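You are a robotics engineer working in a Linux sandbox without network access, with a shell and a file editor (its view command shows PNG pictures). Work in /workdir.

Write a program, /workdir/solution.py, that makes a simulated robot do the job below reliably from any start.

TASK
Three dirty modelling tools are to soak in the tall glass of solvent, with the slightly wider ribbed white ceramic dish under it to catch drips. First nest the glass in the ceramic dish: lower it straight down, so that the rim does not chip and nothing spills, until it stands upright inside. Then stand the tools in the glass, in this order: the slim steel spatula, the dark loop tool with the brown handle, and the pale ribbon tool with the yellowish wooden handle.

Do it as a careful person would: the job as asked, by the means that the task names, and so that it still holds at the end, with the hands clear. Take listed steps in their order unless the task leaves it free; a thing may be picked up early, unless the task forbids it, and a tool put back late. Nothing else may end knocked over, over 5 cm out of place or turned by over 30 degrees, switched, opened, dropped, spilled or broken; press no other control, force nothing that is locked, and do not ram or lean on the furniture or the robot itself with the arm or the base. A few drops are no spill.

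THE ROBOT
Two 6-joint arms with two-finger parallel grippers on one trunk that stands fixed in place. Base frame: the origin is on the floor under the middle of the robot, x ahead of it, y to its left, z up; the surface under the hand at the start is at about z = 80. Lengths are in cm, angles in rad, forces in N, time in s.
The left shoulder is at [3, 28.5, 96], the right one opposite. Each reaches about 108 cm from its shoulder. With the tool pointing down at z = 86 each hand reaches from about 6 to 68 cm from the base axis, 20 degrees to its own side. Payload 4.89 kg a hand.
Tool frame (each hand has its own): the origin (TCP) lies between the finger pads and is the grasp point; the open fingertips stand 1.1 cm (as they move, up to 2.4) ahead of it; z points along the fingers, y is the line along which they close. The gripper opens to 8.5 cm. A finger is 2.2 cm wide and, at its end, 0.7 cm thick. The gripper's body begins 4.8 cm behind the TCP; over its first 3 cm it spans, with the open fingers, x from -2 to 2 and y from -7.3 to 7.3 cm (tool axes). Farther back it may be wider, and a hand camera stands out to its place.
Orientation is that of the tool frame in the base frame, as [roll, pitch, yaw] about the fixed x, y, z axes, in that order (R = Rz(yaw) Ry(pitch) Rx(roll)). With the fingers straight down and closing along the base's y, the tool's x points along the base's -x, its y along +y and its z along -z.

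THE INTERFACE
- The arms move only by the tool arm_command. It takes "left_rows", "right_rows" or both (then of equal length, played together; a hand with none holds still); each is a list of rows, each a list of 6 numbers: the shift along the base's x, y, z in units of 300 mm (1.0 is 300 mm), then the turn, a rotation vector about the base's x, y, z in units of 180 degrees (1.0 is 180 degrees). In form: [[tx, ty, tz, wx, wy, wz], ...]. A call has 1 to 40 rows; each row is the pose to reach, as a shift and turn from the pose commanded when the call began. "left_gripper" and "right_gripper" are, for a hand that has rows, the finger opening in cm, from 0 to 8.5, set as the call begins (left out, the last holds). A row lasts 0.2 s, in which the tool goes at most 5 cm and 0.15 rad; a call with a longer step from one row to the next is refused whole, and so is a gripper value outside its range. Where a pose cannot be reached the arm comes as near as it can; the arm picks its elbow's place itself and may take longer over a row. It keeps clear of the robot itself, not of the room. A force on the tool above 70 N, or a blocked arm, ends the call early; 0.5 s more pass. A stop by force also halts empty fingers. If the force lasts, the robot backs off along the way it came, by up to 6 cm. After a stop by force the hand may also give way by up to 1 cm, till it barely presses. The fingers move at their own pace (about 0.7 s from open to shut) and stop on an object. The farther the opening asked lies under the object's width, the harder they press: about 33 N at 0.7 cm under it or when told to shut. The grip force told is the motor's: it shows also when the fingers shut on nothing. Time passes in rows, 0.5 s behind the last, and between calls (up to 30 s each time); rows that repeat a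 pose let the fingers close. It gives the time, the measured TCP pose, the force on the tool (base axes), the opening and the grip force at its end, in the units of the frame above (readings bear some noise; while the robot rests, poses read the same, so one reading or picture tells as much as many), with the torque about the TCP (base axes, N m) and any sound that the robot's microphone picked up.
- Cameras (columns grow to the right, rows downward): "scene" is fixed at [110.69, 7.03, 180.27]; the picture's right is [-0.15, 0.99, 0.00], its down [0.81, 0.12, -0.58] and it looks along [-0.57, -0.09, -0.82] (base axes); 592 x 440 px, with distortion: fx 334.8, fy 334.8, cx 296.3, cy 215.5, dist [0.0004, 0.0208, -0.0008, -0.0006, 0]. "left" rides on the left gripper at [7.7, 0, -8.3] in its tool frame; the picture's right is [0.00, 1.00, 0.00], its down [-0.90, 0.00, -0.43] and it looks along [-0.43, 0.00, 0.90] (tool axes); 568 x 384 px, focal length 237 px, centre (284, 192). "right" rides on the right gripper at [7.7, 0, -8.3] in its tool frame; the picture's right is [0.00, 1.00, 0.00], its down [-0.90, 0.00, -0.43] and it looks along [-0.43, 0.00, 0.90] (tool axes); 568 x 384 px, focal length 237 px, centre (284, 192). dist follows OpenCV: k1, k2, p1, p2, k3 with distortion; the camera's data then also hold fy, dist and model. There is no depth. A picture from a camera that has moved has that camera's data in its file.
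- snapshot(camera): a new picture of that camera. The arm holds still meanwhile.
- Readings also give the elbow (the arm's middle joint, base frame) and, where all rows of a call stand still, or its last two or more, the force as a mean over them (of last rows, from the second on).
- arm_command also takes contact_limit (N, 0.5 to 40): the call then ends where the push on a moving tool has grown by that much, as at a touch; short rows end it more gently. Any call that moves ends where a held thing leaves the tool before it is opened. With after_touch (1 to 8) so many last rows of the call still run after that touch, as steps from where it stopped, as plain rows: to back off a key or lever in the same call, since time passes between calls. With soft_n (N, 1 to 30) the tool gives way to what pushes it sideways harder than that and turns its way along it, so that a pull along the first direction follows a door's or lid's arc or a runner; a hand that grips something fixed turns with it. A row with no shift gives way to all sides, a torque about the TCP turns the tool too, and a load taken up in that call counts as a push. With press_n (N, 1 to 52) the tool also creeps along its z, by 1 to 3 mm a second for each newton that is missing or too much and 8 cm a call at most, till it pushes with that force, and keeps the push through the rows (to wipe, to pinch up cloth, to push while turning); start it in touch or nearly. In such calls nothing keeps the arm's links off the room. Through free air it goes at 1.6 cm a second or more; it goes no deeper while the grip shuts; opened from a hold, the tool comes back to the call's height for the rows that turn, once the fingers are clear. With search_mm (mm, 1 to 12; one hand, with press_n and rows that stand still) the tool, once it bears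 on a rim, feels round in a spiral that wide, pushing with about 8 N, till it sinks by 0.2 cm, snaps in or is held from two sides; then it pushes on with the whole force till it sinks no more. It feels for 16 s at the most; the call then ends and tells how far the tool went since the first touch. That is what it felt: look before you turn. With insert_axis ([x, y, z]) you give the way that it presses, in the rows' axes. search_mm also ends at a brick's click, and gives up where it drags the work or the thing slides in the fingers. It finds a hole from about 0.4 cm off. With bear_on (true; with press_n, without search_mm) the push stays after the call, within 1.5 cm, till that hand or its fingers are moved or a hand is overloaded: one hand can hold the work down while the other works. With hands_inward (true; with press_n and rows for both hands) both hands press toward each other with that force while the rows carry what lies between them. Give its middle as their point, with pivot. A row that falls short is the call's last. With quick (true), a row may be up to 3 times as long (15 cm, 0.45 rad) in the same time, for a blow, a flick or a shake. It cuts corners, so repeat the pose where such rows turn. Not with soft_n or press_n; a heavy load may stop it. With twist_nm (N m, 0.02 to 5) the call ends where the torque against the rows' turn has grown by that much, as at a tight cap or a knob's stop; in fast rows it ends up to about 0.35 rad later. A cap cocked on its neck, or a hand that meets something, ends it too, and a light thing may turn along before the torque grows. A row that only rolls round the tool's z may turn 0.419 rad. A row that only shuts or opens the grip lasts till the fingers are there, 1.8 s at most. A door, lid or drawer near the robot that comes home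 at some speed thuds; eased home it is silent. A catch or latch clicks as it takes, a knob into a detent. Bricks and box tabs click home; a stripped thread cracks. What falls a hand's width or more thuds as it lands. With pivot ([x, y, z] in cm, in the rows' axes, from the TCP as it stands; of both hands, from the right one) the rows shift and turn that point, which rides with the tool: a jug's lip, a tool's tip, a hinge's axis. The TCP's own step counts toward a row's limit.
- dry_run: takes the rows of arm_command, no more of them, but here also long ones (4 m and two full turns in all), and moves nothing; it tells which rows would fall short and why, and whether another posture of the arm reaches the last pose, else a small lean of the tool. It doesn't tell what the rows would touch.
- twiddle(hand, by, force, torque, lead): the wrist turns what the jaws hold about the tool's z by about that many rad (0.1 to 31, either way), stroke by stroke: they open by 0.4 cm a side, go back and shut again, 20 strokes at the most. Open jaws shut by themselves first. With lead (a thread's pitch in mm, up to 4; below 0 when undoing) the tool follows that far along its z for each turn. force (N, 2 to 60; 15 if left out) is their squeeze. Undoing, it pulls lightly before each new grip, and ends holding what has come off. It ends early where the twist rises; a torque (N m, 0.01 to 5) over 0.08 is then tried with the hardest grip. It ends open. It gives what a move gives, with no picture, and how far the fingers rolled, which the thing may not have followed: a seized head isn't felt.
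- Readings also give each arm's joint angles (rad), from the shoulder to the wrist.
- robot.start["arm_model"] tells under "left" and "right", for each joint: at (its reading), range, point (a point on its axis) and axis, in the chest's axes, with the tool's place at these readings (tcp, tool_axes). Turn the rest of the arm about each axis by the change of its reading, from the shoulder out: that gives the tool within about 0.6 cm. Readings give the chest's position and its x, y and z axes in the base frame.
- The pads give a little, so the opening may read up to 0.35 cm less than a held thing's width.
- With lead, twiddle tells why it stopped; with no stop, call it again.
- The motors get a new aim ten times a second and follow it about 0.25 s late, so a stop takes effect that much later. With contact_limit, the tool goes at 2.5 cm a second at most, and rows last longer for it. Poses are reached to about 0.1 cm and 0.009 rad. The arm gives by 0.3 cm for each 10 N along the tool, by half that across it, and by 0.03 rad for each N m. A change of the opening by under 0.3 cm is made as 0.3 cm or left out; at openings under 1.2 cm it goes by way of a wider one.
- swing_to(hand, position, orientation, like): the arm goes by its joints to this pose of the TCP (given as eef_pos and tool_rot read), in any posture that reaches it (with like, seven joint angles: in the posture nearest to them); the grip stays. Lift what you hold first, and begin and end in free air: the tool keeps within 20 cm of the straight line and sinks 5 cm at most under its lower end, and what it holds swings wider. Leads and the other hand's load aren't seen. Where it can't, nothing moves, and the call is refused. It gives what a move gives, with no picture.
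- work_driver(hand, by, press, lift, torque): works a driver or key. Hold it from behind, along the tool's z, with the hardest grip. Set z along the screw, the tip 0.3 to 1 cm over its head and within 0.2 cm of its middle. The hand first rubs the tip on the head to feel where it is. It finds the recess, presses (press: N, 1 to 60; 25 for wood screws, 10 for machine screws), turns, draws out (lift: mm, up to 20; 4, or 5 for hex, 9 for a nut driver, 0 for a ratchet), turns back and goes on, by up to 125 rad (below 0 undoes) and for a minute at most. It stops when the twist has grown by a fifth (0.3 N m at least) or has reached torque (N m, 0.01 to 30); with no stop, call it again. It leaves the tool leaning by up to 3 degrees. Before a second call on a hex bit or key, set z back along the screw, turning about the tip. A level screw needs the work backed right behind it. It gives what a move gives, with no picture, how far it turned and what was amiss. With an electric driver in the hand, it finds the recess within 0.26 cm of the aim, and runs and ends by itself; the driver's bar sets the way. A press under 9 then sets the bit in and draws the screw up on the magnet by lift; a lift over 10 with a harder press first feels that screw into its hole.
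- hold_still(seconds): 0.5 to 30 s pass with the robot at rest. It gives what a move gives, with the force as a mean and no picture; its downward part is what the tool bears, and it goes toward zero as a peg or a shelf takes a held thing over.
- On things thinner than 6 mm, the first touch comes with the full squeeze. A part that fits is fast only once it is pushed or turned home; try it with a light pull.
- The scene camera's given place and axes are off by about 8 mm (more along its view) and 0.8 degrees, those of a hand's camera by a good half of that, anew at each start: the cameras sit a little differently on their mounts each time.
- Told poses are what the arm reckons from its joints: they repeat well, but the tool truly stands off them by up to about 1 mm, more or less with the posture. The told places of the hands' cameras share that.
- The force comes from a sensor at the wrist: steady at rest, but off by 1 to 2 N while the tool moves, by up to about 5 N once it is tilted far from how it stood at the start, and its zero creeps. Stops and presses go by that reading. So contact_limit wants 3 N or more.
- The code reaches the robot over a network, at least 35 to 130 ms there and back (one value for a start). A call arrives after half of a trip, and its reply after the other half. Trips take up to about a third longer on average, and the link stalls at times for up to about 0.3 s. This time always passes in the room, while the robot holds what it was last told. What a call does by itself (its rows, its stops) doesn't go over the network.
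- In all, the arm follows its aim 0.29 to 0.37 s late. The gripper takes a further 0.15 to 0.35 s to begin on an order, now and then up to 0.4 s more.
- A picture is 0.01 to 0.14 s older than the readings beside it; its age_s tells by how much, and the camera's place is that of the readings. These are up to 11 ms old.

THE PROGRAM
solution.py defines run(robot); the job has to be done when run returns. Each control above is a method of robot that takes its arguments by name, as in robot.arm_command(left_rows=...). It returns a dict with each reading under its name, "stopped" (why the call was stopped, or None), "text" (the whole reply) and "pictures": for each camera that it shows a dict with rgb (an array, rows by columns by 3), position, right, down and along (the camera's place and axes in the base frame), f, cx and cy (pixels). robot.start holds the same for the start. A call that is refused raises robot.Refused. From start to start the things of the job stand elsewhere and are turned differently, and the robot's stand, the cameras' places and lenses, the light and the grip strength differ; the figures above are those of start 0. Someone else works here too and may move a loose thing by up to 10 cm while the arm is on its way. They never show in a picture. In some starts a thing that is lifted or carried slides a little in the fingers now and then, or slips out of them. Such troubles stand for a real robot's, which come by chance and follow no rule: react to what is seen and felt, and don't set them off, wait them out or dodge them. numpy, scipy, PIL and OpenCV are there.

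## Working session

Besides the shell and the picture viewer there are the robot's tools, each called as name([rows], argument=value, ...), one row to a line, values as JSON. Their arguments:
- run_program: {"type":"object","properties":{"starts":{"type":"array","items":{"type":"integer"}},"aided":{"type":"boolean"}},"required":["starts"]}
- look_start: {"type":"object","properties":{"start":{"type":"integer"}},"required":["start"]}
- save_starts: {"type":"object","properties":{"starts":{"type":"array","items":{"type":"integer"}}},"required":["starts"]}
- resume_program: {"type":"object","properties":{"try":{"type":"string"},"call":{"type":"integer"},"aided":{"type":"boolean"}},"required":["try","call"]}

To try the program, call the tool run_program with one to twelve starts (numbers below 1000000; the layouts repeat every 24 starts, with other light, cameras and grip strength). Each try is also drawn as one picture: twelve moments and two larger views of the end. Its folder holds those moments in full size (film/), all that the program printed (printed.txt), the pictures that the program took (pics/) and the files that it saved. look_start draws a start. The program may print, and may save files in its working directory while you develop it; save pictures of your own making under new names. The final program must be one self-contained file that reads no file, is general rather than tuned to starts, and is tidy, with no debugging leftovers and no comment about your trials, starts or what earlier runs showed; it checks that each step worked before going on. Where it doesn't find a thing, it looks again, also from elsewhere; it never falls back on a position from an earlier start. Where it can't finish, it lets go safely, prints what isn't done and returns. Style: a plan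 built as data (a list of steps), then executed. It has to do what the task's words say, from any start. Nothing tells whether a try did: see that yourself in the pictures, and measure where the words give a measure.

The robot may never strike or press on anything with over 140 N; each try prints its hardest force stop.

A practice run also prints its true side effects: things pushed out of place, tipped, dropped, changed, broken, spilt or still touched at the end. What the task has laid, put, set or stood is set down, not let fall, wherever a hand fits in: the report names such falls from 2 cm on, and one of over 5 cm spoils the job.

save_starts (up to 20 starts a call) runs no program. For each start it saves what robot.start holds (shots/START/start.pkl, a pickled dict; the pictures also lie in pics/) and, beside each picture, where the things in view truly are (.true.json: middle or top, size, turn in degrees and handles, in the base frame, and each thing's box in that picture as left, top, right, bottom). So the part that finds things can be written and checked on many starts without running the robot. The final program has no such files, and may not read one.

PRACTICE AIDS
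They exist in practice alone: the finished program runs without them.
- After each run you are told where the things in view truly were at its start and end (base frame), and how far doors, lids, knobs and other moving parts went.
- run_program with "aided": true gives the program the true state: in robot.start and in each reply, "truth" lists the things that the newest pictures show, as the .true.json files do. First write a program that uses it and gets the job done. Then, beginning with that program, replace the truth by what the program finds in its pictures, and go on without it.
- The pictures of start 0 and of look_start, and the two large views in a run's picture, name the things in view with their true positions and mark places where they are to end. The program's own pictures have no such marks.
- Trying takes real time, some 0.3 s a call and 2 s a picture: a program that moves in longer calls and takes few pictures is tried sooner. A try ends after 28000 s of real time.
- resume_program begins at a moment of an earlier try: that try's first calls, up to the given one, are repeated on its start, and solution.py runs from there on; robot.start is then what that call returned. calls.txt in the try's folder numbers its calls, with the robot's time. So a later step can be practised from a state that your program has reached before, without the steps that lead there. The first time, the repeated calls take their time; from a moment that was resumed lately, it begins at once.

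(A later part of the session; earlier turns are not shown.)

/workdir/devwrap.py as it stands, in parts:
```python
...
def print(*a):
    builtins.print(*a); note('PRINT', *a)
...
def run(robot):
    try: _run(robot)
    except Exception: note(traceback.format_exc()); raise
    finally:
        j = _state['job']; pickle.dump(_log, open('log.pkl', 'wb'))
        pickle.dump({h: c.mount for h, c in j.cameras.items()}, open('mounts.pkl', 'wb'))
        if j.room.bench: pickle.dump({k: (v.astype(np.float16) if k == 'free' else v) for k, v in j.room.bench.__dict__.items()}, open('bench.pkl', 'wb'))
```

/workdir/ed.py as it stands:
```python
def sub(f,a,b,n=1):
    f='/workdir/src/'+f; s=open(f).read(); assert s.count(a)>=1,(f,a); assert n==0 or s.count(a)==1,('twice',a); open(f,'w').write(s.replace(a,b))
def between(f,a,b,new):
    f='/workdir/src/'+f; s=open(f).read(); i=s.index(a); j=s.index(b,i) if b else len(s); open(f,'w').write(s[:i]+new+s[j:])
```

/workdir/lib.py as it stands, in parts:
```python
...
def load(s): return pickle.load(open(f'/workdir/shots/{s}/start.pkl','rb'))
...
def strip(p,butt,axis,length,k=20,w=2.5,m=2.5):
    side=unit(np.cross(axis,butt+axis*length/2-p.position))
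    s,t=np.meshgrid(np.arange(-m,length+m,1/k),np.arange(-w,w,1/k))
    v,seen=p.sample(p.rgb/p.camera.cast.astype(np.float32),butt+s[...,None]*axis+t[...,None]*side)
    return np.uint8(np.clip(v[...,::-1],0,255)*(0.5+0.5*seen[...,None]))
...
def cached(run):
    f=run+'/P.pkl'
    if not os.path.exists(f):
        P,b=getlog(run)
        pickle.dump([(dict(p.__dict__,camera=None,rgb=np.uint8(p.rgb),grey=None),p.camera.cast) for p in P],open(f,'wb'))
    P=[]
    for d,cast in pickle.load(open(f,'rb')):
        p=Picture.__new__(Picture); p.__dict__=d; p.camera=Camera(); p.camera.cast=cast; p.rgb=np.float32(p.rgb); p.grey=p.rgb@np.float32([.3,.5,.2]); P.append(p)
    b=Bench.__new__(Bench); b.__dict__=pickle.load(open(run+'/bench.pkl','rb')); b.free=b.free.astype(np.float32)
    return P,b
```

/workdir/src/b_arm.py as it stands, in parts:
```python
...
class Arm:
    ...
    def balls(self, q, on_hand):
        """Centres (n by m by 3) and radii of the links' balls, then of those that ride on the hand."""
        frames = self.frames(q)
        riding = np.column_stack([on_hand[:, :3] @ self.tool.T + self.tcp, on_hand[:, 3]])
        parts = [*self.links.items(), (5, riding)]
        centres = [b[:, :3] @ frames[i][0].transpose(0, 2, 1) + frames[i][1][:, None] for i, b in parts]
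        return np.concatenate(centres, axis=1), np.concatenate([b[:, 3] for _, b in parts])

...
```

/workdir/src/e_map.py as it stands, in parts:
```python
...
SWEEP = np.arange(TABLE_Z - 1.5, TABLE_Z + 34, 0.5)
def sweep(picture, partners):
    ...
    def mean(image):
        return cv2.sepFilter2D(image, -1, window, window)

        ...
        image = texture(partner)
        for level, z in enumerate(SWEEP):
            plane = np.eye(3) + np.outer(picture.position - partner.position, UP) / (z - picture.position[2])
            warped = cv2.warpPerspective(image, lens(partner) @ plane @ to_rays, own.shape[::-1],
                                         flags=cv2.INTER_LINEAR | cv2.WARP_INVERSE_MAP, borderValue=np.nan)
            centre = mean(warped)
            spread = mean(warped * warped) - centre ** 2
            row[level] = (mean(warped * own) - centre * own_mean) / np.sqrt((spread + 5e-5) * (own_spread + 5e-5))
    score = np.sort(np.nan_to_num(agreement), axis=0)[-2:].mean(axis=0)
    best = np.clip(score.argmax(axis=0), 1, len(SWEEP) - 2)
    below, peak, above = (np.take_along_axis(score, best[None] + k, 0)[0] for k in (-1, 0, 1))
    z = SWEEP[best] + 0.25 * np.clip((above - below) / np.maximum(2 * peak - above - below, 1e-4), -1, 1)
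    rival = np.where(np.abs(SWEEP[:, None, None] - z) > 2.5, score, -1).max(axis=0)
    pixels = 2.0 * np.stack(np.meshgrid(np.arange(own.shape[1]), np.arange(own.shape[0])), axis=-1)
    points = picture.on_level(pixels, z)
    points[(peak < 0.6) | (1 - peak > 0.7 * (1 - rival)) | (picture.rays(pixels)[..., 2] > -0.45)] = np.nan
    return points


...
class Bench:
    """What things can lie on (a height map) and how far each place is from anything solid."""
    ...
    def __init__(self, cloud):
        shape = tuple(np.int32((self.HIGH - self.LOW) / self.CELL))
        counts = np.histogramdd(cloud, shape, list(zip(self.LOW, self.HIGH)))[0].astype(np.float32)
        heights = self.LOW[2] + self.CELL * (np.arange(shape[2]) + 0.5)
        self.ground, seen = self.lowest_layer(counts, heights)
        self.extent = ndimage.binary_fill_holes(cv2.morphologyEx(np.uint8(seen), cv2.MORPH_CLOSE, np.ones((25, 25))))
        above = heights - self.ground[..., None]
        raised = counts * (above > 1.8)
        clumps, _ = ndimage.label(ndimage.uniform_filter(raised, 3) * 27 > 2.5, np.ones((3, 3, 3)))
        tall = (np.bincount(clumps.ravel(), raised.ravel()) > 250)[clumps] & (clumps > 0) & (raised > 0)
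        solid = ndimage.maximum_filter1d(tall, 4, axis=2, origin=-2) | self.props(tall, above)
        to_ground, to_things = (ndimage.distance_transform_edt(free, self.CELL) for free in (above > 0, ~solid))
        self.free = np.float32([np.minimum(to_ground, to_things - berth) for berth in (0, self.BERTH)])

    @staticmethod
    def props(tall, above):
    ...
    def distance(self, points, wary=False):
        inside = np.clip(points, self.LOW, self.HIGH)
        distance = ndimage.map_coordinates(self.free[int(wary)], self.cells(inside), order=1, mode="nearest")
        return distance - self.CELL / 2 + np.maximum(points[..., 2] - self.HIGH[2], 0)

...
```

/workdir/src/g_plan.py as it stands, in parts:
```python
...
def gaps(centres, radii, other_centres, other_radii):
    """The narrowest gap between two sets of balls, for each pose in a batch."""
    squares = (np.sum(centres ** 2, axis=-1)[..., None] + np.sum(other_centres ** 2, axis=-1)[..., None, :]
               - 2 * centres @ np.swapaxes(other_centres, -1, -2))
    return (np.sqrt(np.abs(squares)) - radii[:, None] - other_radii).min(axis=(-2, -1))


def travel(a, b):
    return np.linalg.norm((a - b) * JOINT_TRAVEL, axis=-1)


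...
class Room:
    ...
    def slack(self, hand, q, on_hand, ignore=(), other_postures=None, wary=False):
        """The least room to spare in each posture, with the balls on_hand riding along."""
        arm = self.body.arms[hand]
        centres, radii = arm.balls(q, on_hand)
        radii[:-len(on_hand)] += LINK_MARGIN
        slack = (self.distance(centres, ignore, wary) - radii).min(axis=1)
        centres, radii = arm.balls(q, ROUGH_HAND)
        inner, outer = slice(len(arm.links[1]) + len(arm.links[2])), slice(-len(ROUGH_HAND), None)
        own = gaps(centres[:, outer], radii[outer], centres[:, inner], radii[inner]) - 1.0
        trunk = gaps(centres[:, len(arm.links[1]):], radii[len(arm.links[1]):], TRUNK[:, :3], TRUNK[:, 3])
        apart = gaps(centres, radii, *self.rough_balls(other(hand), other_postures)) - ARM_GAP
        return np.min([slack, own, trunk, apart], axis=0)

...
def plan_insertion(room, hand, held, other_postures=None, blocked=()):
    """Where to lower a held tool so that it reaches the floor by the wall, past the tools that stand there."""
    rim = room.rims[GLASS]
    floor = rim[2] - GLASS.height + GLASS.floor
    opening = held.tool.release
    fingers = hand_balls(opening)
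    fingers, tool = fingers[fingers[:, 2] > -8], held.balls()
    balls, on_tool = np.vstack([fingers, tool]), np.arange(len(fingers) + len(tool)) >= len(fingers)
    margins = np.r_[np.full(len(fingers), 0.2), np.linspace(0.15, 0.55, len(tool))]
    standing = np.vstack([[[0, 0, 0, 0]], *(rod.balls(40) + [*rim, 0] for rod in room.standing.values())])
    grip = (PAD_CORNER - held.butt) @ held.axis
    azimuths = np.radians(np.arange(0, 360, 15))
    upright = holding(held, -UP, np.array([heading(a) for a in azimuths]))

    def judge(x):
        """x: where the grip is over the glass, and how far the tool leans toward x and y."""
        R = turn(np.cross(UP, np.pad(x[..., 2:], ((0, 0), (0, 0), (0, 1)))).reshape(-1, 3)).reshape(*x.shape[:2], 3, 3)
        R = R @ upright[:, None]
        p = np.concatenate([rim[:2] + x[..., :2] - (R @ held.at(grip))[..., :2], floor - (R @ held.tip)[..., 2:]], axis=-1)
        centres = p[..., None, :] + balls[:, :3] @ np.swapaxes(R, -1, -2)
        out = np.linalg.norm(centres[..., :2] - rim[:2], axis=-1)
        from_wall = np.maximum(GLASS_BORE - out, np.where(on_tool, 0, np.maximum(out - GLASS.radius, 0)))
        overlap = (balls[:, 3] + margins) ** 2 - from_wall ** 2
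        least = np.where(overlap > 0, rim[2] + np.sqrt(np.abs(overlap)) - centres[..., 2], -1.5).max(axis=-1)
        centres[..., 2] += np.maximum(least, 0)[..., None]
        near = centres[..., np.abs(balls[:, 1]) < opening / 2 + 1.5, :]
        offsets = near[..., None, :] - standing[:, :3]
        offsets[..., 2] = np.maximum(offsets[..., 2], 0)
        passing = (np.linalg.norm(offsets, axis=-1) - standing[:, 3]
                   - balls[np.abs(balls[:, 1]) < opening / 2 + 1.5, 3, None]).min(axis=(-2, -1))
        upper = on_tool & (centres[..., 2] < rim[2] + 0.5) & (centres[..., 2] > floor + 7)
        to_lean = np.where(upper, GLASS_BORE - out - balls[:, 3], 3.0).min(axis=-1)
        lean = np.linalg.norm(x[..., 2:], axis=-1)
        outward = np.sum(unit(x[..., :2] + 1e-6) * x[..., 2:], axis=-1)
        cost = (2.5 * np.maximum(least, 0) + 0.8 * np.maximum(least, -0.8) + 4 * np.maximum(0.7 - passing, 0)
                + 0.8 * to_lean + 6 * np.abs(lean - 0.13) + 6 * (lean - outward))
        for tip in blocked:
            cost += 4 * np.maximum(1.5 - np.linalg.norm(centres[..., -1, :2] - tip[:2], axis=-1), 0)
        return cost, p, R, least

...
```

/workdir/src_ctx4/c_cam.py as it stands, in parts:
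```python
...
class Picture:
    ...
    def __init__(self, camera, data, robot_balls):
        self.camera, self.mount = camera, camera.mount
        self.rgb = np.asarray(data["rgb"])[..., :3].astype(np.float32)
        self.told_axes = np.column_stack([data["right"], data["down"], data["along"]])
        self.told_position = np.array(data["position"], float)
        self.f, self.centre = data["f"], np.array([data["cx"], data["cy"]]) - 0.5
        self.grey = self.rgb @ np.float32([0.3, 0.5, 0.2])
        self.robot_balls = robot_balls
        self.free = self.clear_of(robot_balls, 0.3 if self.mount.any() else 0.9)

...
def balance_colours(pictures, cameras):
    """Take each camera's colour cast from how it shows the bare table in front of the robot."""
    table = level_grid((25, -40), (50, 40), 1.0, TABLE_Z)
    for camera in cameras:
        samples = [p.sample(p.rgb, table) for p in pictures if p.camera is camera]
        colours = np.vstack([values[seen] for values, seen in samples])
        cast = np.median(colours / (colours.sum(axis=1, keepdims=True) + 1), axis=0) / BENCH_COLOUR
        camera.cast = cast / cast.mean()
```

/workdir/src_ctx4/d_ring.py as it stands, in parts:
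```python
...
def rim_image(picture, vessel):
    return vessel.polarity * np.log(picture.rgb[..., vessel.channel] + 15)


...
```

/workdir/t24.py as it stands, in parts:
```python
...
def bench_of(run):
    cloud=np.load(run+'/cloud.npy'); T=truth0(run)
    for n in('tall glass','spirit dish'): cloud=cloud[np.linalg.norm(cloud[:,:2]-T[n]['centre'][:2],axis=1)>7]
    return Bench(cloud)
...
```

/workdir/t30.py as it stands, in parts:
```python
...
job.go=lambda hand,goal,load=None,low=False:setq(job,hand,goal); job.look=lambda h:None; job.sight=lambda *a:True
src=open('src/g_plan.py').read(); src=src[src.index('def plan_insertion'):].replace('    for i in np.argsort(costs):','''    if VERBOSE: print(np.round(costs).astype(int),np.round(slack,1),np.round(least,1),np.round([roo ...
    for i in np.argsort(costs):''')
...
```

run_program(starts=[137,19,4,11,122,127,130,143], aided=true)

```text
start 137: the program ran to its end; ended at 807 s after 248 calls; force stops 0; side effects: none; picture: runs/019_start137/film.png
truly, at the start (base frame, cm): tall glass middle [43.1, -18.3, 87.5], turned 65.0 degrees; spirit dish middle [24.0, 24.8, 82.3], turned -113.0 degrees; steel spatula middle [59.5, -13.8, 85.8], turned -95.0 degrees; dark loop tool middle [92.4, 9.8, 86.8], turned -69.0 degrees; pale ribbon tool middle [93.6, 1.0, 86.4], turned -43.0 degrees; long-nosed pliers middle [64.3, 15.8, 87.1], turned -121.0 degrees; pliers arm middle [67.5, 16.7, 87.1], turned to 0.0 degrees (shut 0.0, open 32.0); purple clay shaper middle [64.0, -13.6, 85.8], turned -107.0 degrees; clay nugget middle [66.2, -20.5, 86.0]
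truly, at the end (base frame, cm): tall glass middle [23.9, 24.9, 88.3], turned 65.0 degrees; spirit dish middle [24.0, 24.8, 82.3], turned -113.0 degrees; steel spatula middle [22.6, 26.1, 90.1], turned -39.0 degrees; pale ribbon tool middle [23.3, 25.8, 90.0], turned -51.0 degrees; clay pellet middle [49.9, 47.7, 81.2]; clay pellet middle [50.7, 54.4, 81.1]; clay pellet middle [49.6, 58.2, 81.0]; calipers leg middle [50.0, -57.0, 80.4], turned to 0.0 degrees (shut -10.0, open 70.0); clay coil middle [54.2, 45.8, 81.0]; clay coil middle [54.7, 55.7, 80.9]; aluminium tray middle [54.5, 50.5, 80.6], turned -86.0 degrees; calipers middle [54.1, -59.2, 80.4], turned -84.0 degrees; thick clay roll middle [58.6, 52.0, 81.4]; clay pellet middle [58.7, 43.3, 81.2]
truly, parts that move: pliers arm turns from 0 (shut) to 32 (open) degrees: 0 at the start, 0 to 0 on the way, 0 at the end; bench cleaner bottle trigger turns from 0 (shut) to 20 (open) degrees: -0 at the start, -0 to -0 on the way, -0 at the end; calipers leg turns from -10 (shut) to 70 (open) degrees: 0 at the start, 0 to 0 on the way, 0 at the end; plywood turntable turns from 0 (shut) to 360 (open) degrees: 0 at the start, -0.3 to 0 on the way, -0.3 at the end; middle bench drawer slides from 0 (shut) to 360 (open) mm: 0 at the start, 0 to 0 on the way, 0 at the end
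Trying to stand the dark loop tool in the glass: the dark loop tool has to be laid out for a better grip.
Done: the glass stands in the dish with the three tools in it.

start 19: the program did not end by itself; ended at 652 s after 215 calls; force stops 0; side effects: ribbon tool is still touched; picture: runs/019_start19/film.png
truly, at the start (base frame, cm): tall glass middle [40.2, -33.3, 87.5], turned -167.0 degrees; spirit dish middle [22.9, -17.1, 82.3], turned -84.0 degrees; steel spatula middle [59.5, -13.8, 85.8], turned -95.0 degrees; dark loop tool middle [92.4, 9.8, 86.8], turned -69.0 degrees; pale ribbon tool middle [93.6, 1.0, 86.4], turned -43.0 degrees
truly, at the end (base frame, cm): tall glass middle [23.0, -17.2, 88.3], turned -167.0 degrees; spirit dish middle [22.9, -17.1, 82.3], turned -84.0 degrees; steel spatula middle [21.5, -17.0, 90.0], turned 160.0 degrees; dark loop tool middle [22.7, -17.5, 87.5], turned 36.0 degrees; pale ribbon tool middle [23.6, -18.0, 109.0], turned 9.0 degrees
truly, parts that move: bench cleaner bottle trigger turns from 0 (shut) to 20 (open) degrees: -0 at the start, -0 to -0 on the way, -0 at the end; calipers leg turns from -10 (shut) to 70 (open) degrees: 0 at the start, 0 to 0 on the way, 0 at the end; pliers arm turns from 0 (shut) to 32 (open) degrees: 0 at the start, 0 to 0 on the way, 0 at the end; plywood turntable turns from 0 (shut) to 360 (open) degrees: 0 at the start, -0.1 to 0 on the way, -0.1 at the end; middle bench drawer slides from 0 (shut) to 360 (open) mm: 0 at the start, 0 to 0 on the way, 0 at the end

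start 4: the program ran to its end; ended at 744 s after 236 calls; force stops 0; side effects: none; picture: runs/019_start4/film.png
truly, at the start (base frame, cm): tall glass middle [24.8, -22.3, 87.5], turned -38.0 degrees; spirit dish middle [23.2, 5.1, 82.3], turned -6.0 degrees; steel spatula middle [59.5, 1.2, 85.8], turned -95.0 degrees; dark loop tool middle [92.4, 24.7, 86.8], turned -69.0 degrees; pale ribbon tool middle [93.6, 16.0, 86.4], turned -43.0 degrees; long-nosed pliers middle [64.3, 30.8, 87.1], turned -121.0 degrees; pliers arm middle [67.6, 31.7, 87.1], turned to 0.0 degrees (shut 0.0, open 32.0); clay dog model middle [79.6, 10.7, 97.8], turned -67.0 degrees; bamboo board middle [73.8, 25.2, 86.0], turned -69.0 degrees; purple clay shaper middle [64.0, 1.4, 85.8], turned -107.0 degrees; clay nugget middle [66.2, -5.5, 86.0]; clay twist middle [73.5, 2.2, 87.2]
truly, at the end (base frame, cm): tall glass middle [23.0, 5.1, 88.3], turned -40.0 degrees; spirit dish middle [23.2, 5.1, 82.3], turned -6.0 degrees; steel spatula middle [22.5, 6.7, 90.1], turned 103.0 degrees; pale ribbon tool middle [23.3, 4.6, 89.8], turned 75.0 degrees; calipers leg middle [50.0, -42.0, 80.4], turned to 0.0 degrees (shut -10.0, open 70.0); clay pellet middle [49.9, 62.7, 81.2]; clay coil middle [54.2, 60.8, 81.0]; calipers middle [54.0, -44.2, 80.4], turned -84.0 degrees; clay pellet middle [58.7, 58.2, 81.2]
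truly, parts that move: pliers arm turns from 0 (shut) to 32 (open) degrees: 0 at the start, 0 to 0 on the way, 0 at the end; bench cleaner bottle trigger turns from 0 (shut) to 20 (open) degrees: -0 at the start, -0 to -0 on the way, -0 at the end; calipers leg turns from -10 (shut) to 70 (open) degrees: 0 at the start, 0 to 0 on the way, 0 at the end; plywood turntable turns from 0 (shut) to 360 (open) degrees: 0 at the start, -0.2 to 0 on the way, -0.2 at the end; middle bench drawer slides from 0 (shut) to 360 (open) mm: 0 at the start, 0 to 0 on the way, 0 at the end; right bench drawer slides from 0 (shut) to 360 (open) mm: 0 at the start, 0 to 0 on the way, 0 at the end
Done: the glass stands in the dish with the three tools in it.

start 11: the program ran to its end; ended at 691 s after 226 calls; force stops 0; side effects: none; picture: runs/019_start11/film.png
truly, at the start (base frame, cm): tall glass middle [26.8, -8.7, 87.5], turned 108.0 degrees; spirit dish middle [44.3, -10.1, 82.3], turned -74.0 degrees; steel spatula middle [59.5, -3.8, 85.8], turned -95.0 degrees; dark loop tool middle [92.4, 19.7, 86.8], turned -69.0 degrees; pale ribbon tool middle [93.6, 11.0, 86.4], turned -43.0 degrees; long-nosed pliers middle [64.3, 25.8, 87.1], turned -121.0 degrees; pliers arm middle [67.6, 26.7, 87.1], turned to 0.0 degrees (shut 0.0, open 32.0); clay dog model middle [79.6, 5.7, 97.8], turned -67.0 degrees; bamboo board middle [73.8, 20.2, 86.0], turned -69.0 degrees; purple clay shaper middle [64.0, -3.6, 85.8], turned -107.0 degrees; clay nugget middle [66.2, -10.5, 86.0]; clay twist middle [73.5, -2.8, 87.2]
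truly, at the end (base frame, cm): tall glass middle [44.2, -10.0, 88.3], turned 108.0 degrees; spirit dish middle [44.3, -10.1, 82.3], turned -74.0 degrees; steel spatula middle [44.3, -8.3, 90.1], turned 82.0 degrees; pale ribbon tool middle [45.0, -10.9, 89.9], turned 76.0 degrees; clay pellet middle [49.9, 57.7, 81.2]; calipers leg middle [50.0, -47.0, 80.4], turned to 0.0 degrees (shut -10.0, open 70.0); clay coil middle [54.2, 55.8, 81.0]; calipers middle [54.0, -49.2, 80.4], turned -84.0 degrees; clay pellet middle [50.7, 64.4, 81.1]; clay pellet middle [58.7, 53.2, 81.2]; aluminium tray middle [54.5, 60.5, 80.6], turned -86.0 degrees; clay pellet middle [49.6, 68.2, 81.0]
truly, parts that move: pliers arm turns from 0 (shut) to 32 (open) degrees: 0 at the start, 0 to 0 on the way, 0 at the end; calipers leg turns from -10 (shut) to 70 (open) degrees: 0 at the start, 0 to 0 on the way, 0 at the end; bench cleaner bottle trigger turns from 0 (shut) to 20 (open) degrees: -0 at the start, -0 to -0 on the way, -0 at the end; plywood turntable turns from 0 (shut) to 360 (open) degrees: 0 at the start, 0 to 0 on the way, 0 at the end
Done: the glass stands in the dish with the three tools in it.

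start 122: the program ran to its end; ended at 815 s after 249 calls; force stops 0; side effects: none; picture: runs/019_start122/film.png
truly, at the start (base frame, cm): tall glass middle [40.9, -9.6, 87.5], turned -31.0 degrees; spirit dish middle [28.2, -19.2, 82.3], turned 87.0 degrees; steel spatula middle [59.5, -13.8, 85.8], turned -95.0 degrees; dark loop tool middle [92.4, 9.7, 86.8], turned -69.0 degrees; pale ribbon tool middle [93.6, 1.0, 86.4], turned -43.0 degrees; clay nugget middle [66.2, -20.5, 86.0]; purple clay shaper middle [64.0, -13.6, 85.8], turned -107.0 degrees; long-nosed pliers middle [64.3, 15.8, 87.1], turned -121.0 degrees; pliers arm middle [67.5, 16.7, 87.1], turned to 0.0 degrees (shut 0.0, open 32.0); clay twist middle [73.5, -12.8, 87.2]; clay dog model middle [79.6, -4.3, 97.8], turned -67.0 degrees
truly, at the end (base frame, cm): tall glass middle [28.3, -19.2, 88.3], turned -16.0 degrees; spirit dish middle [28.2, -19.2, 82.3], turned 87.0 degrees; steel spatula middle [26.8, -17.9, 90.1], turned 139.0 degrees; dark loop tool middle [28.4, -20.7, 87.7], turned 80.0 degrees; pale ribbon tool middle [27.4, -18.7, 90.0], turned 6.0 degrees; clay pellet middle [49.9, 47.7, 81.2]; clay pellet middle [50.7, 54.4, 81.1]; clay pellet middle [49.6, 58.2, 81.0]; calipers leg middle [50.0, -57.0, 80.4], turned to 0.0 degrees (shut -10.0, open 70.0); clay coil middle [54.2, 45.8, 81.0]; clay coil middle [54.8, 55.7, 80.9]; aluminium tray middle [54.5, 50.5, 80.6], turned -86.0 degrees; calipers middle [54.0, -59.2, 80.4], turned -84.0 degrees; thick clay roll middle [58.6, 52.0, 81.4]; clay pellet middle [58.7, 43.2, 81.2]
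truly, parts that move: pliers arm turns from 0 (shut) to 32 (open) degrees: 0 at the start, 0 to 0 on the way, 0 at the end; bench cleaner bottle trigger turns from 0 (shut) to 20 (open) degrees: -0 at the start, -0 to -0 on the way, -0 at the end; calipers leg turns from -10 (shut) to 70 (open) degrees: 0 at the start, 0 to 0 on the way, 0 at the end; plywood turntable turns from 0 (shut) to 360 (open) degrees: 0 at the start, -0.1 to 0 on the way, -0 at the end; middle bench drawer slides from 0 (shut) to 360 (open) mm: 0 at the start, 0 to 0 on the way, 0 at the end; right bench drawer slides from 0 (shut) to 360 (open) mm: 0 at the start, 0 to 0 on the way, 0 at the end
Trying to stand the pale ribbon tool in the glass: stopped in row 14 (left hand): the held thing left the tool; the commanded pose is now the measured one.
Done: the glass stands in the dish with the three tools in it.

start 127: the program ran to its end; ended at 728 s after 230 calls; force stops 0; side effects: none; picture: runs/019_start127/film.png
truly, at the start (base frame, cm): tall glass middle [31.1, -26.0, 87.5], turned 30.0 degrees; spirit dish middle [33.5, -3.6, 82.3], turned 116.0 degrees; steel spatula middle [59.5, -8.8, 85.8], turned -95.0 degrees; dark loop tool middle [92.4, 14.7, 86.8], turned -69.0 degrees; pale ribbon tool middle [93.6, 6.0, 86.4], turned -43.0 degrees; long-nosed pliers middle [64.3, 20.8, 87.1], turned -121.0 degrees; pliers arm middle [67.6, 21.7, 87.1], turned to 0.0 degrees (shut 0.0, open 32.0); bamboo board middle [73.8, 15.2, 86.0], turned -69.0 degrees; clay nugget middle [66.2, -15.5, 86.0]; clay dog model middle [79.6, 0.7, 97.8], turned -67.0 degrees; purple clay shaper middle [64.0, -8.6, 85.8], turned -107.0 degrees; calipers leg middle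 [50.0, -52.0, 80.4], turned to 0.0 degrees (shut -10.0, open 70.0); calipers middle [54.0, -54.2, 80.4], turned -84.0 degrees
truly, at the end (base frame, cm): tall glass middle [33.3, -4.1, 88.3], turned 30.0 degrees; spirit dish middle [33.5, -3.6, 82.3], turned 116.0 degrees; steel spatula middle [32.7, -2.5, 90.1], turned 103.0 degrees; pale ribbon tool middle [34.1, -5.0, 90.0], turned 79.0 degrees; clay pellet middle [49.9, 52.7, 81.2]; calipers leg middle [50.0, -52.0, 80.4], turned to 0.0 degrees (shut -10.0, open 70.0); clay pellet middle [50.7, 59.4, 81.1]; clay coil middle [54.2, 50.8, 81.0]; clay pellet middle [49.6, 63.2, 81.0]; calipers middle [54.0, -54.2, 80.4], turned -84.0 degrees; aluminium tray middle [54.5, 55.5, 80.6], turned -86.0 degrees; clay coil middle [54.8, 60.7, 80.9]; clay pellet middle [58.7, 48.2, 81.2]; thick clay roll middle [58.6, 57.0, 81.4]
truly, parts that move: pliers arm turns from 0 (shut) to 32 (open) degrees: 0 at the start, 0 to 0 on the way, 0 at the end; calipers leg turns from -10 (shut) to 70 (open) degrees: 0 at the start, 0 to 0 on the way, 0 at the end; bench cleaner bottle trigger turns from 0 (shut) to 20 (open) degrees: -0 at the start, -0 to -0 on the way, -0 at the end; plywood turntable turns from 0 (shut) to 360 (open) degrees: 0 at the start, -0.3 to 0 on the way, -0.3 at the end; middle bench drawer slides from 0 (shut) to 360 (open) mm: 0 at the start, 0 to 0 on the way, 0 at the end
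Done: the glass stands in the dish with the three tools in it.

start 130: the program ran to its end; ended at 779 s after 239 calls; force stops 0; side effects: none; picture: runs/019_start130/film.png
truly, at the start (base frame, cm): tall glass middle [41.8, -26.1, 87.5], turned 20.0 degrees; spirit dish middle [28.7, 16.6, 82.3], turned 51.0 degrees; steel spatula middle [59.5, -8.8, 85.8], turned -95.0 degrees; dark loop tool middle [92.4, 14.7, 86.8], turned -69.0 degrees; pale ribbon tool middle [93.6, 6.0, 86.4], turned -43.0 degrees; long-nosed pliers middle [64.3, 20.8, 87.1], turned -121.0 degrees; pliers arm middle [67.6, 21.7, 87.1], turned to 0.0 degrees (shut 0.0, open 32.0); purple clay shaper middle [64.0, -8.6, 85.8], turned -107.0 degrees; clay nugget middle [66.2, -15.5, 86.0]
truly, at the end (base frame, cm): tall glass middle [28.3, 16.6, 88.3], turned 20.0 degrees; spirit dish middle [28.7, 16.6, 82.3], turned 51.0 degrees; steel spatula middle [28.2, 18.2, 90.0], turned 99.0 degrees; pale ribbon tool middle [28.8, 17.4, 90.1], turned -1.0 degrees; calipers leg middle [50.0, -52.0, 80.4], turned to 0.0 degrees (shut -10.0, open 70.0); calipers middle [54.0, -54.2, 80.4], turned -84.0 degrees
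truly, parts that move: pliers arm turns from 0 (shut) to 32 (open) degrees: 0 at the start, 0 to 0 on the way, 0 at the end; calipers leg turns from -10 (shut) to 70 (open) degrees: 0 at the start, 0 to 0 on the way, 0 at the end; bench cleaner bottle trigger turns from 0 (shut) to 20 (open) degrees: -0 at the start, -0 to -0 on the way, -0 at the end; plywood turntable turns from 0 (shut) to 360 (open) degrees: 0 at the start, -0.2 to 0 on the way, -0.2 at the end; middle bench drawer slides from 0 (shut) to 360 (open) mm: 0 at the start, 0 to 0 on the way, 0 at the end
Done: the glass stands in the dish with the three tools in it.

start 143: the program ran to its end; ended at 809 s after 248 calls; force stops 0; side effects: none; picture: runs/019_start143/film.png
truly, at the start (base frame, cm): tall glass middle [28.5, -0.3, 87.5], turned 162.0 degrees; spirit dish middle [30.5, 29.6, 82.3], turned 91.0 degrees; steel spatula middle [59.5, -3.8, 85.8], turned -95.0 degrees; dark loop tool middle [92.4, 19.8, 86.8], turned -69.0 degrees; pale ribbon tool middle [93.6, 11.0, 86.4], turned -43.0 degrees; long-nosed pliers middle [64.3, 25.8, 87.1], turned -121.0 degrees; pliers arm middle [67.5, 26.7, 87.1], turned to 0.0 degrees (shut 0.0, open 32.0); bamboo board middle [73.8, 20.2, 86.0], turned -69.0 degrees
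truly, at the end (base frame, cm): tall glass middle [30.9, 30.2, 88.3], turned 158.0 degrees; spirit dish middle [30.5, 29.6, 82.3], turned 91.0 degrees; steel spatula middle [31.7, 31.8, 90.1], turned 45.0 degrees; dark loop tool middle [30.0, 30.6, 87.4], turned -64.0 degrees; pale ribbon tool middle [30.5, 30.0, 89.8], turned 37.0 degrees; clay pellet middle [49.9, 57.7, 81.2]; calipers leg middle [50.0, -47.0, 80.4], turned to 0.0 degrees (shut -10.0, open 70.0); clay coil middle [54.2, 55.8, 81.0]; calipers middle [54.1, -49.2, 80.4], turned -84.0 degrees; clay pellet middle [50.7, 64.4, 81.1]; clay pellet middle [58.7, 53.3, 81.2]; aluminium tray middle [54.5, 60.5, 80.6], turned -86.0 degrees; clay pellet middle [49.6, 68.2, 81.0]
truly, parts that move: pliers arm turns from 0 (shut) to 32 (open) degrees: 0 at the start, 0 to 0 on the way, 0 at the end; bench cleaner bottle trigger turns from 0 (shut) to 20 (open) degrees: -0 at the start, -0 to -0 on the way, -0 at the end; calipers leg turns from -10 (shut) to 70 (open) degrees: 0 at the start, 0 to 0 on the way, 0 at the end; plywood turntable turns from 0 (shut) to 360 (open) degrees: 0 at the start, -0.2 to 0 on the way, -0.2 at the end; middle bench drawer slides from 0 (shut) to 360 (open) mm: 0 at the start, 0 to 0 on the way, 0 at the end; left bench drawer slides from 0 (shut) to 360 (open) mm: 0 at the start, 0 to 0 on the way, 0 at the end
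Trying to stand the steel spatula in the glass: stopped in row 7 (right hand): the held thing left the tool; the commanded pose is now the measured one.
Done: the glass stands in the dish with the three tools in it.
```

```bash
cd /workdir; free -m; ls runs/019_start19; tail -15 runs/019_start19/log.txt | cut -c1-220; cat runs/019_start19/printed.txt | tail; tail -3 runs/019_start19/calls.txt; for r in runs/019_*; do tail -1 $r/log.txt | cut -c1-80; done; cat /sys/fs/cgroup/memory.max /sys/fs/cgroup/memory.events 2>/dev/null; df -h /workdir | tail -1; du -sh runs
```

```text
               total        used        free      shared  buff/cache   available
Mem:            3984         337        3546          13         327        3647
Swap:              0           0           0
calls.txt
film
film.png
log.txt
pics
printed.txt
solution.py
  613 1112   pick_up  -> Rod(pale r butt [-1.61  0.    0.26] tip [ 6.67  0.   13.84] 0.68) 
  615 1120    plan_insertion  -> Ins(az 72 tilt 32 least -1.13) 
  615 1120    plan_laying  -> ([ 40.19 -12.81  86.15], [..]) 
  637 1157     pic 78 call 211 right carry_tool [ 10.82 -24.81 112.73]
  637 1157       MOVED pale ribbon tool [35.0, -18.1, 84.8] -134.0 30 [83.8, 85.7]
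  637 1157     fit_rim ['glass'] -> ([ 22.9  -17.13  95.7 ], 0.75) 
  637 1157    sight ['glass'] -> True (array([ 22.9 , -17.13,  95.7 ]), 'TRUE [23.0, -17.2, 88.3] yaw -167.0 tilt 0 z [80.8, 95.8]')
  637 1160    plan_insertion  -> Ins(az 56 tilt 28 least -1.31) 
  652 1181   carry_tool  -> None 
  652 1181     pic 79 call 214 left insert [ 23.42 -16.66 116.51]
  652 1181       MOVED pale ribbon tool [23.6, -17.9, 109.0] 9.0 83 [101.0, 117.0]
  652 1182     pic 80 call 215 right insert [ 10.81 -24.76 112.74]
  652 1182    in_fingers  -> Rod(pale r butt [-1.76 -0.06  0.12] tip [ 6.79 -0.2  13.52] 0.83) 
  652 1182     fit_rim ['glass'] -> ([ 22.87 -17.31  95.7 ], 0.78) 
  652 1182    sight ['glass'] -> True (array([ 22.87, -17.31,  95.7 ]), 'TRUE [23.0, -17.2, 88.3] yaw -167.0 tilt 0 z [80.8, 95.8]')
213 651.8 s arm_command
214 651.8 s snapshot
215 651.9 s snapshot
  691 1256 PRINT Done: the glass stands in the dish with the three tools in it.
  815 1364 PRINT Done: the glass stands in the dish with the three tools in it.
  728 1269 PRINT Done: the glass stands in the dish with the three tools in it.
  779 1347 PRINT Done: the glass stands in the dish with the three tools in it.
  807 1410 PRINT Done: the glass stands in the dish with the three tools in it.
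  809 1362 PRINT Done: the glass stands in the dish with the three tools in it.
  652 1182    sight ['glass'] -> True (array([ 22.87, -17.31,  95.7 ]), 'TRUE [2
  744 1314 PRINT Done: the glass stands in the dish with the three tools in it.
/dev/vda        252G  5.5G   76G   7% /
4.0G	runs
```

View /workdir/runs/019_start19/film.png

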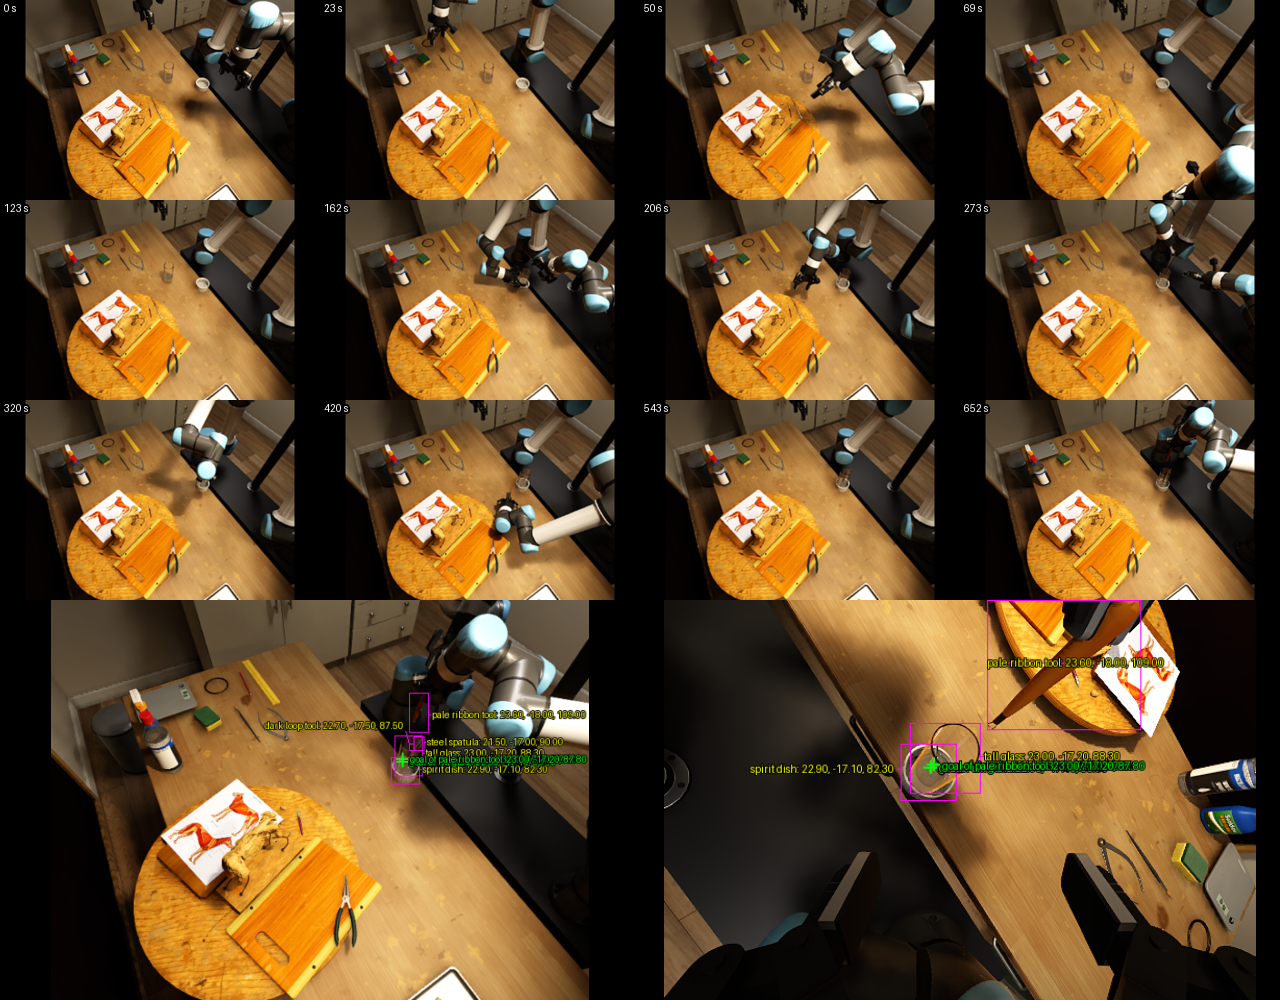

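```bash
cd /workdir && python - <<'E'
from ed import *
sub('e_map.py','''    score = np.sort(np.nan_to_num(agreement), axis=0)[-2:].mean(axis=0)
''','''    agreement[np.isnan(agreement)] = 0
    agreement.sort(axis=0)
    score = agreement[-2:].mean(axis=0)
''')
sub('e_map.py','''    rival = np.where(np.abs(SWEEP[:, None, None] - z) > 2.5, score, -1).max(axis=0)
''','''    rival = np.max([np.where(np.abs(level - z) > 2.5, layer, -1) for level, layer in zip(SWEEP, score)], axis=0)
''')
sub('e_map.py','''        above = heights - self.ground[..., None]
''','''        above = np.float32(heights) - np.float32(self.ground[..., None])
''')
sub('e_map.py','''        tall = (np.bincount(clumps.ravel(), raised.ravel()) > 250)[clumps] & (clumps > 0) & (raised > 0)
''','''        tall = (clumps > 0) & (raised > 0)
        tall[tall] = (np.bincount(clumps[tall], raised[tall]) > 250)[clumps[tall]]
''')
sub('e_map.py','''        to_ground, to_things = (ndimage.distance_transform_edt(free, self.CELL) for free in (above > 0, ~solid))
        self.free = np.float32([np.minimum(to_ground, to_things - berth) for berth in (0, self.BERTH)])

''','''        to_ground, to_things = self.clearance(above > 0), self.clearance(~solid)
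        self.free = [np.minimum(to_ground, to_things - berth) for berth in (0, self.BERTH)]

    @staticmethod
    def clearance(free):
        """How far each cell is from the nearest one that is not free, found layer by layer and then upward."""
        level = np.dstack([cv2.distanceTransform(np.uint8(layer), cv2.DIST_L2, cv2.DIST_MASK_PRECISE).clip(0, 40)
                           for layer in np.moveaxis(free, 2, 0)])
        rises = np.arange(-40.0, 41.0)[None, None]
        return Bench.CELL * np.sqrt(ndimage.grey_erosion(level ** 2, structure=-rises ** 2, mode="nearest"))

''')
sub('e_map.py','self.free[int(wary)]','self.free[wary]')
between('g_plan.py','    squares = (np.sum(centres','def travel','''    centres, other_centres = np.float32(centres), np.float32(other_centres)
    squares = -2 * centres @ other_centres.T
    squares += np.sum(centres ** 2, axis=-1)[..., None]
    squares += np.sum(other_centres ** 2, axis=-1)
    distances = np.sqrt(np.abs(squares, out=squares), out=squares)
    distances -= other_radii
    return (distances.min(axis=-1) - radii).min(axis=-1)


''')
sub('g_plan.py','''"""The narrowest gap between two sets of balls, for each pose in a batch."""''','''"""The narrowest gap between a set of balls, in each of a batch of poses, and a set that stands still."""''')
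sub('g_plan.py','''        own = gaps(centres[:, outer], radii[outer], centres[:, inner], radii[inner]) - 1.0
''','''        spans = np.linalg.norm(centres[:, outer, None] - centres[:, None, inner], axis=-1)
        own = (spans - radii[outer, None] - radii[inner]).min(axis=(1, 2)) - 1.0
''')
between('g_plan.py','        near = centres[..., np.abs(balls','        upper = on_tool','''        passing = np.full(least.shape, np.inf)
        for *spot, radius in standing:
            offsets = np.maximum(centres[..., entering, :] - spot, [-np.inf, -np.inf, 0])
            passing = np.minimum(passing, (np.linalg.norm(offsets, axis=-1) - balls[entering, 3]).min(axis=-1) - radius)
''')
sub('g_plan.py','''    standing = np.vstack([[[0, 0, 0, 0]], *(rod.balls(40) + [*rim, 0] for rod in room.standing.values())])
''','''    entering = np.abs(balls[:, 1]) < opening / 2 + 1.5
    standing = [ball + [*rim, 0] for rod in room.standing.values() for ball in rod.balls(30)]
''')
sub('c_cam.py','''np.asarray(data["rgb"])[..., :3].astype(np.float32)''','''np.uint8(data["rgb"])[..., :3]''')
sub('d_ring.py','''np.log(picture.rgb[..., vessel.channel] + 15)''','''np.log(np.float32(picture.rgb[..., vessel.channel]) + 15)''')
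sub('c_cam.py','''        colours = np.vstack([values[seen] for values, seen in samples])''','''        colours = np.float32(np.vstack([values[seen] for values, seen in samples]))''')
E
grep -n "\.rgb" src/*.py; sed -i "s/{k: (v.astype(np.float16) if k == 'free' else v) for k, v/{k: (np.float16(v) if k == 'free' else v) for k, v/" devwrap.py; sed -i 's/p.rgb=np.float32(p.rgb); //; s/v,seen=p.sample(p.rgb\/p.camera.cast.astype(np.float32)/v,seen=p.sample(np.float32(p.rgb\/p.camera.cast)/' lib.py
python - <<'E'
import sys; sys.argv=['x']
from t24 import *
old=pickle.load(open('runs/016_start19/bench2.pkl','rb')); b=bench_of('runs/016_start19')
for k in (0,1):
    m=old['free'][k]<15; print(np.abs(old['free'][k]-b.free[k])[m].max(), b.free[k].dtype)
E
rm runs/*/bench2.pkl; python t32.py
```

```text
src/c_cam.py:21:        self.rgb = np.uint8(data["rgb"])[..., :3]
src/c_cam.py:25:        self.grey = self.rgb @ np.float32([0.3, 0.5, 0.2])
src/c_cam.py:40:        red, green, blue = np.moveaxis(self.rgb / self.camera.cast, -1, 0)
src/c_cam.py:128:        samples = [p.sample(p.rgb, table) for p in pictures if p.camera is camera]
src/d_ring.py:29:    return vessel.polarity * np.log(np.float32(picture.rgb[..., vessel.channel]) + 15)
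1.4142135 float32
1.5 float32
95.708
clear_of 17 MB peak, 0 kept, 0.0s
calibrate 55 MB peak, 7 kept, 12.1s
find_rim 152 MB peak, 0 kept, 3.6s
sweep 113 MB peak, 1 kept, 0.6s
bench 238 MB peak, 48 kept, 1.5s
top_view 112 MB peak, 88 kept, 1.7s
cands 100 MB peak, 0 kept, 8.2s
spotted 14 MB peak, 0 kept, 4.8s
refined 43 MB peak, 0 kept, 2.9s
standing_in 26 MB peak, 0 kept, 4.0s
grasp 9 MB peak, 0 kept, 5.5s
insertion 9 MB peak, 0 kept, 1.8s
laying 13 MB peak, 0 kept, 0.9s
route 21 MB peak, 0 kept, 1.8s
views 41 MB peak, 0 kept, 0.3s
in_fingers 15 MB peak, 0 kept, 0.1s
```

```bash
cd /workdir && python - <<'E'
import sys; sys.argv=['x']
from t24 import *
b=bench_of('runs/016_start19')
solid=b.free[0]<0.1
ref=ndimage.distance_transform_edt(~solid,0.5); m=ref<15
print(np.abs(ref-b.free[0])[m].max(), (np.abs(ref-b.free[0])[m]>0.01).mean())
frac=(b.ground-78.25)%0.5; print('ground on a cell centre:',(np.minimum(frac,0.5-frac)<1e-4).mean())
E
for r in runs/019_*; do echo "== $r"; grep "STOP\|PRINT\|stands \|standing_in" $r/log.txt | sed 's/Rod(\(......\)[^)]* \([0-9.]*\))/\1 \2/g' | cut -c1-170; done
```

```text
1.0778682248968607e-06 0.0
ground on a cell centre: 0.00991636798088411
== runs/019_start11
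  331  642    standing_in  -> (steel  0.60) 
  331  642   stands ['steel spatula'] -> True TRUE [44.3, -8.3, 90.1] yaw 82.0 tilt 80 z [82.1, 98.0]
  508  945    standing_in  -> (dark l 0.83, steel  0.57) 
  508  945   stands ['dark loop tool'] -> True TRUE [43.1, -10.0, 87.5] yaw -48.0 tilt 103 z [81.8, 93.1]
  682 1251    standing_in  -> (pale r 0.87, dark l 0.77, steel  0.59) 
  682 1251   stands ['pale ribbon tool'] -> True TRUE [45.0, -10.9, 89.9] yaw 76.0 tilt 84 z [81.9, 97.9]
  691 1256 PRINT Done: the glass stands in the dish with the three tools in it.
== runs/019_start122
  337  617    standing_in  -> (steel  0.80) 
  337  617   stands ['steel spatula'] -> True TRUE [26.9, -17.8, 90.1] yaw 136.0 tilt 82 z [82.2, 98.1]
  509  890    standing_in  -> (dark l 0.84, steel  0.80) 
  509  890   stands ['dark loop tool'] -> True TRUE [28.4, -20.7, 87.7] yaw 80.0 tilt 81 z [82.0, 93.3]
  654 1159 STOP call 206 left stopped in row 14 (left hand): the held thing left the tool; the commanded pose is now the measured one [ 38.9  -21.47  97.32] 0.0 None
  654 1159 PRINT Trying to stand the pale ribbon tool in the glass: stopped in row 14 (left hand): the held thing left the tool; the commanded pose is now the measured on
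  806 1359    standing_in  -> (pale r 0.84, dark l 0.80, steel  0.72) 
  806 1359   stands ['pale ribbon tool'] -> True TRUE [27.4, -18.7, 90.0] yaw 6.0 tilt 97 z [82.0, 97.9]
  815 1364 PRINT Done: the glass stands in the dish with the three tools in it.
== runs/019_start127
  336  636    standing_in  -> (steel  0.64) 
  336  636   stands ['steel spatula'] -> True TRUE [32.7, -2.5, 90.1] yaw 103.0 tilt 79 z [82.2, 98.0]
  508  905    standing_in  -> (dark l 0.84, steel  0.65) 
  508  905   stands ['dark loop tool'] -> True TRUE [33.3, -5.8, 87.7] yaw 74.0 tilt 82 z [82.1, 93.4]
  720 1263    standing_in  -> (pale r 0.89, dark l 0.70, steel  0.68) 
  720 1263   stands ['pale ribbon tool'] -> True TRUE [34.1, -5.0, 90.0] yaw 79.0 tilt 84 z [82.0, 97.9]
  728 1269 PRINT Done: the glass stands in the dish with the three tools in it.
== runs/019_start130
  370  668    standing_in  -> (steel  0.70) 
  370  668   stands ['steel spatula'] -> True TRUE [28.2, 18.2, 90.0] yaw 99.0 tilt 78 z [82.1, 97.9]
  557  982    standing_in  -> (dark l 0.88, steel  0.73) 
  557  982   stands ['dark loop tool'] -> True TRUE [27.3, 16.2, 87.4] yaw -31.0 tilt 104 z [81.8, 93.0]
  772 1342    standing_in  -> (pale r 0.72, dark l 0.67, steel  0.57) 
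  772 1342   stands ['pale ribbon tool'] -> True TRUE [28.8, 17.4, 90.1] yaw -1.0 tilt 93 z [82.0, 98.1]
  779 1347 PRINT Done: the glass stands in the dish with the three tools in it.
== runs/019_start137
  356  659    standing_in  -> (steel  0.74) 
  356  659   stands ['steel spatula'] -> True TRUE [22.6, 26.0, 90.1] yaw -39.0 tilt 79 z [82.1, 98.0]
  447  853 PRINT Trying to stand the dark loop tool in the glass: the dark loop tool has to be laid out for a better grip.
  593 1101    standing_in  -> (dark l 0.74, steel  0.70) 
  593 1101   stands ['dark loop tool'] -> True TRUE [23.6, 24.0, 87.4] yaw 23.0 tilt 104 z [81.8, 93.0]
  798 1403    standing_in  -> (pale r 0.88, dark l 0.66, steel  0.64) 
  798 1403   stands ['pale ribbon tool'] -> True TRUE [23.3, 25.8, 90.0] yaw -51.0 tilt 95 z [82.0, 98.0]
  807 1410 PRINT Done: the glass stands in the dish with the three tools in it.
== runs/019_start143
  270  564 STOP call 117 right stopped in row 7 (right hand): the held thing left the tool; the commanded pose is now the measured one [ 58.76 -10.9   91.9 ] 0.0 None
  270  564 PRINT Trying to stand the steel spatula in the glass: stopped in row 7 (right hand): the held thing left the tool; the commanded pose is now the measured one.
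  406  731    standing_in  -> (steel  0.72) 
  406  731   stands ['steel spatula'] -> True TRUE [31.8, 31.7, 90.1] yaw 49.0 tilt 80 z [82.1, 98.0]
  599 1058    standing_in  -> (dark l 0.84, steel  0.67) 
  599 1058   stands ['dark loop tool'] -> True TRUE [30.0, 30.6, 87.4] yaw -65.0 tilt 105 z [81.8, 93.0]
  800 1356    standing_in  -> (pale r 0.88, dark l 0.68, steel  0.71) 
  800 1356   stands ['pale ribbon tool'] -> True TRUE [30.5, 30.0, 89.8] yaw 37.0 tilt 84 z [81.9, 97.7]
  809 1362 PRINT Done: the glass stands in the dish with the three tools in it.
== runs/019_start19
  336  629    standing_in  -> (steel  0.78) 
  336  629   stands ['steel spatula'] -> True TRUE [21.5, -17.0, 90.0] yaw 160.0 tilt 77 z [82.1, 97.9]
  510  926    standing_in  -> (dark l 0.78, steel  0.79) 
  510  926   stands ['dark loop tool'] -> True TRUE [22.7, -17.5, 87.5] yaw 36.0 tilt 70 z [82.0, 93.0]
== runs/019_start4
  363  653    standing_in  -> (steel  0.73) 
  363  653   stands ['steel spatula'] -> True TRUE [22.5, 6.7, 90.1] yaw 103.0 tilt 80 z [82.2, 98.0]
  532  969    standing_in  -> (dark l 0.81, steel  0.72) 
  532  969   stands ['dark loop tool'] -> True TRUE [22.4, 3.7, 87.6] yaw 53.0 tilt 85 z [81.9, 93.3]
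  735 1306    standing_in  -> (pale r 0.91, dark l 0.70, steel  0.81) 
  735 1306   stands ['pale ribbon tool'] -> True TRUE [23.3, 4.6, 89.8] yaw 75.0 tilt 84 z [81.9, 97.7]
  744 1314 PRINT Done: the glass stands in the dish with the three tools in it.
```

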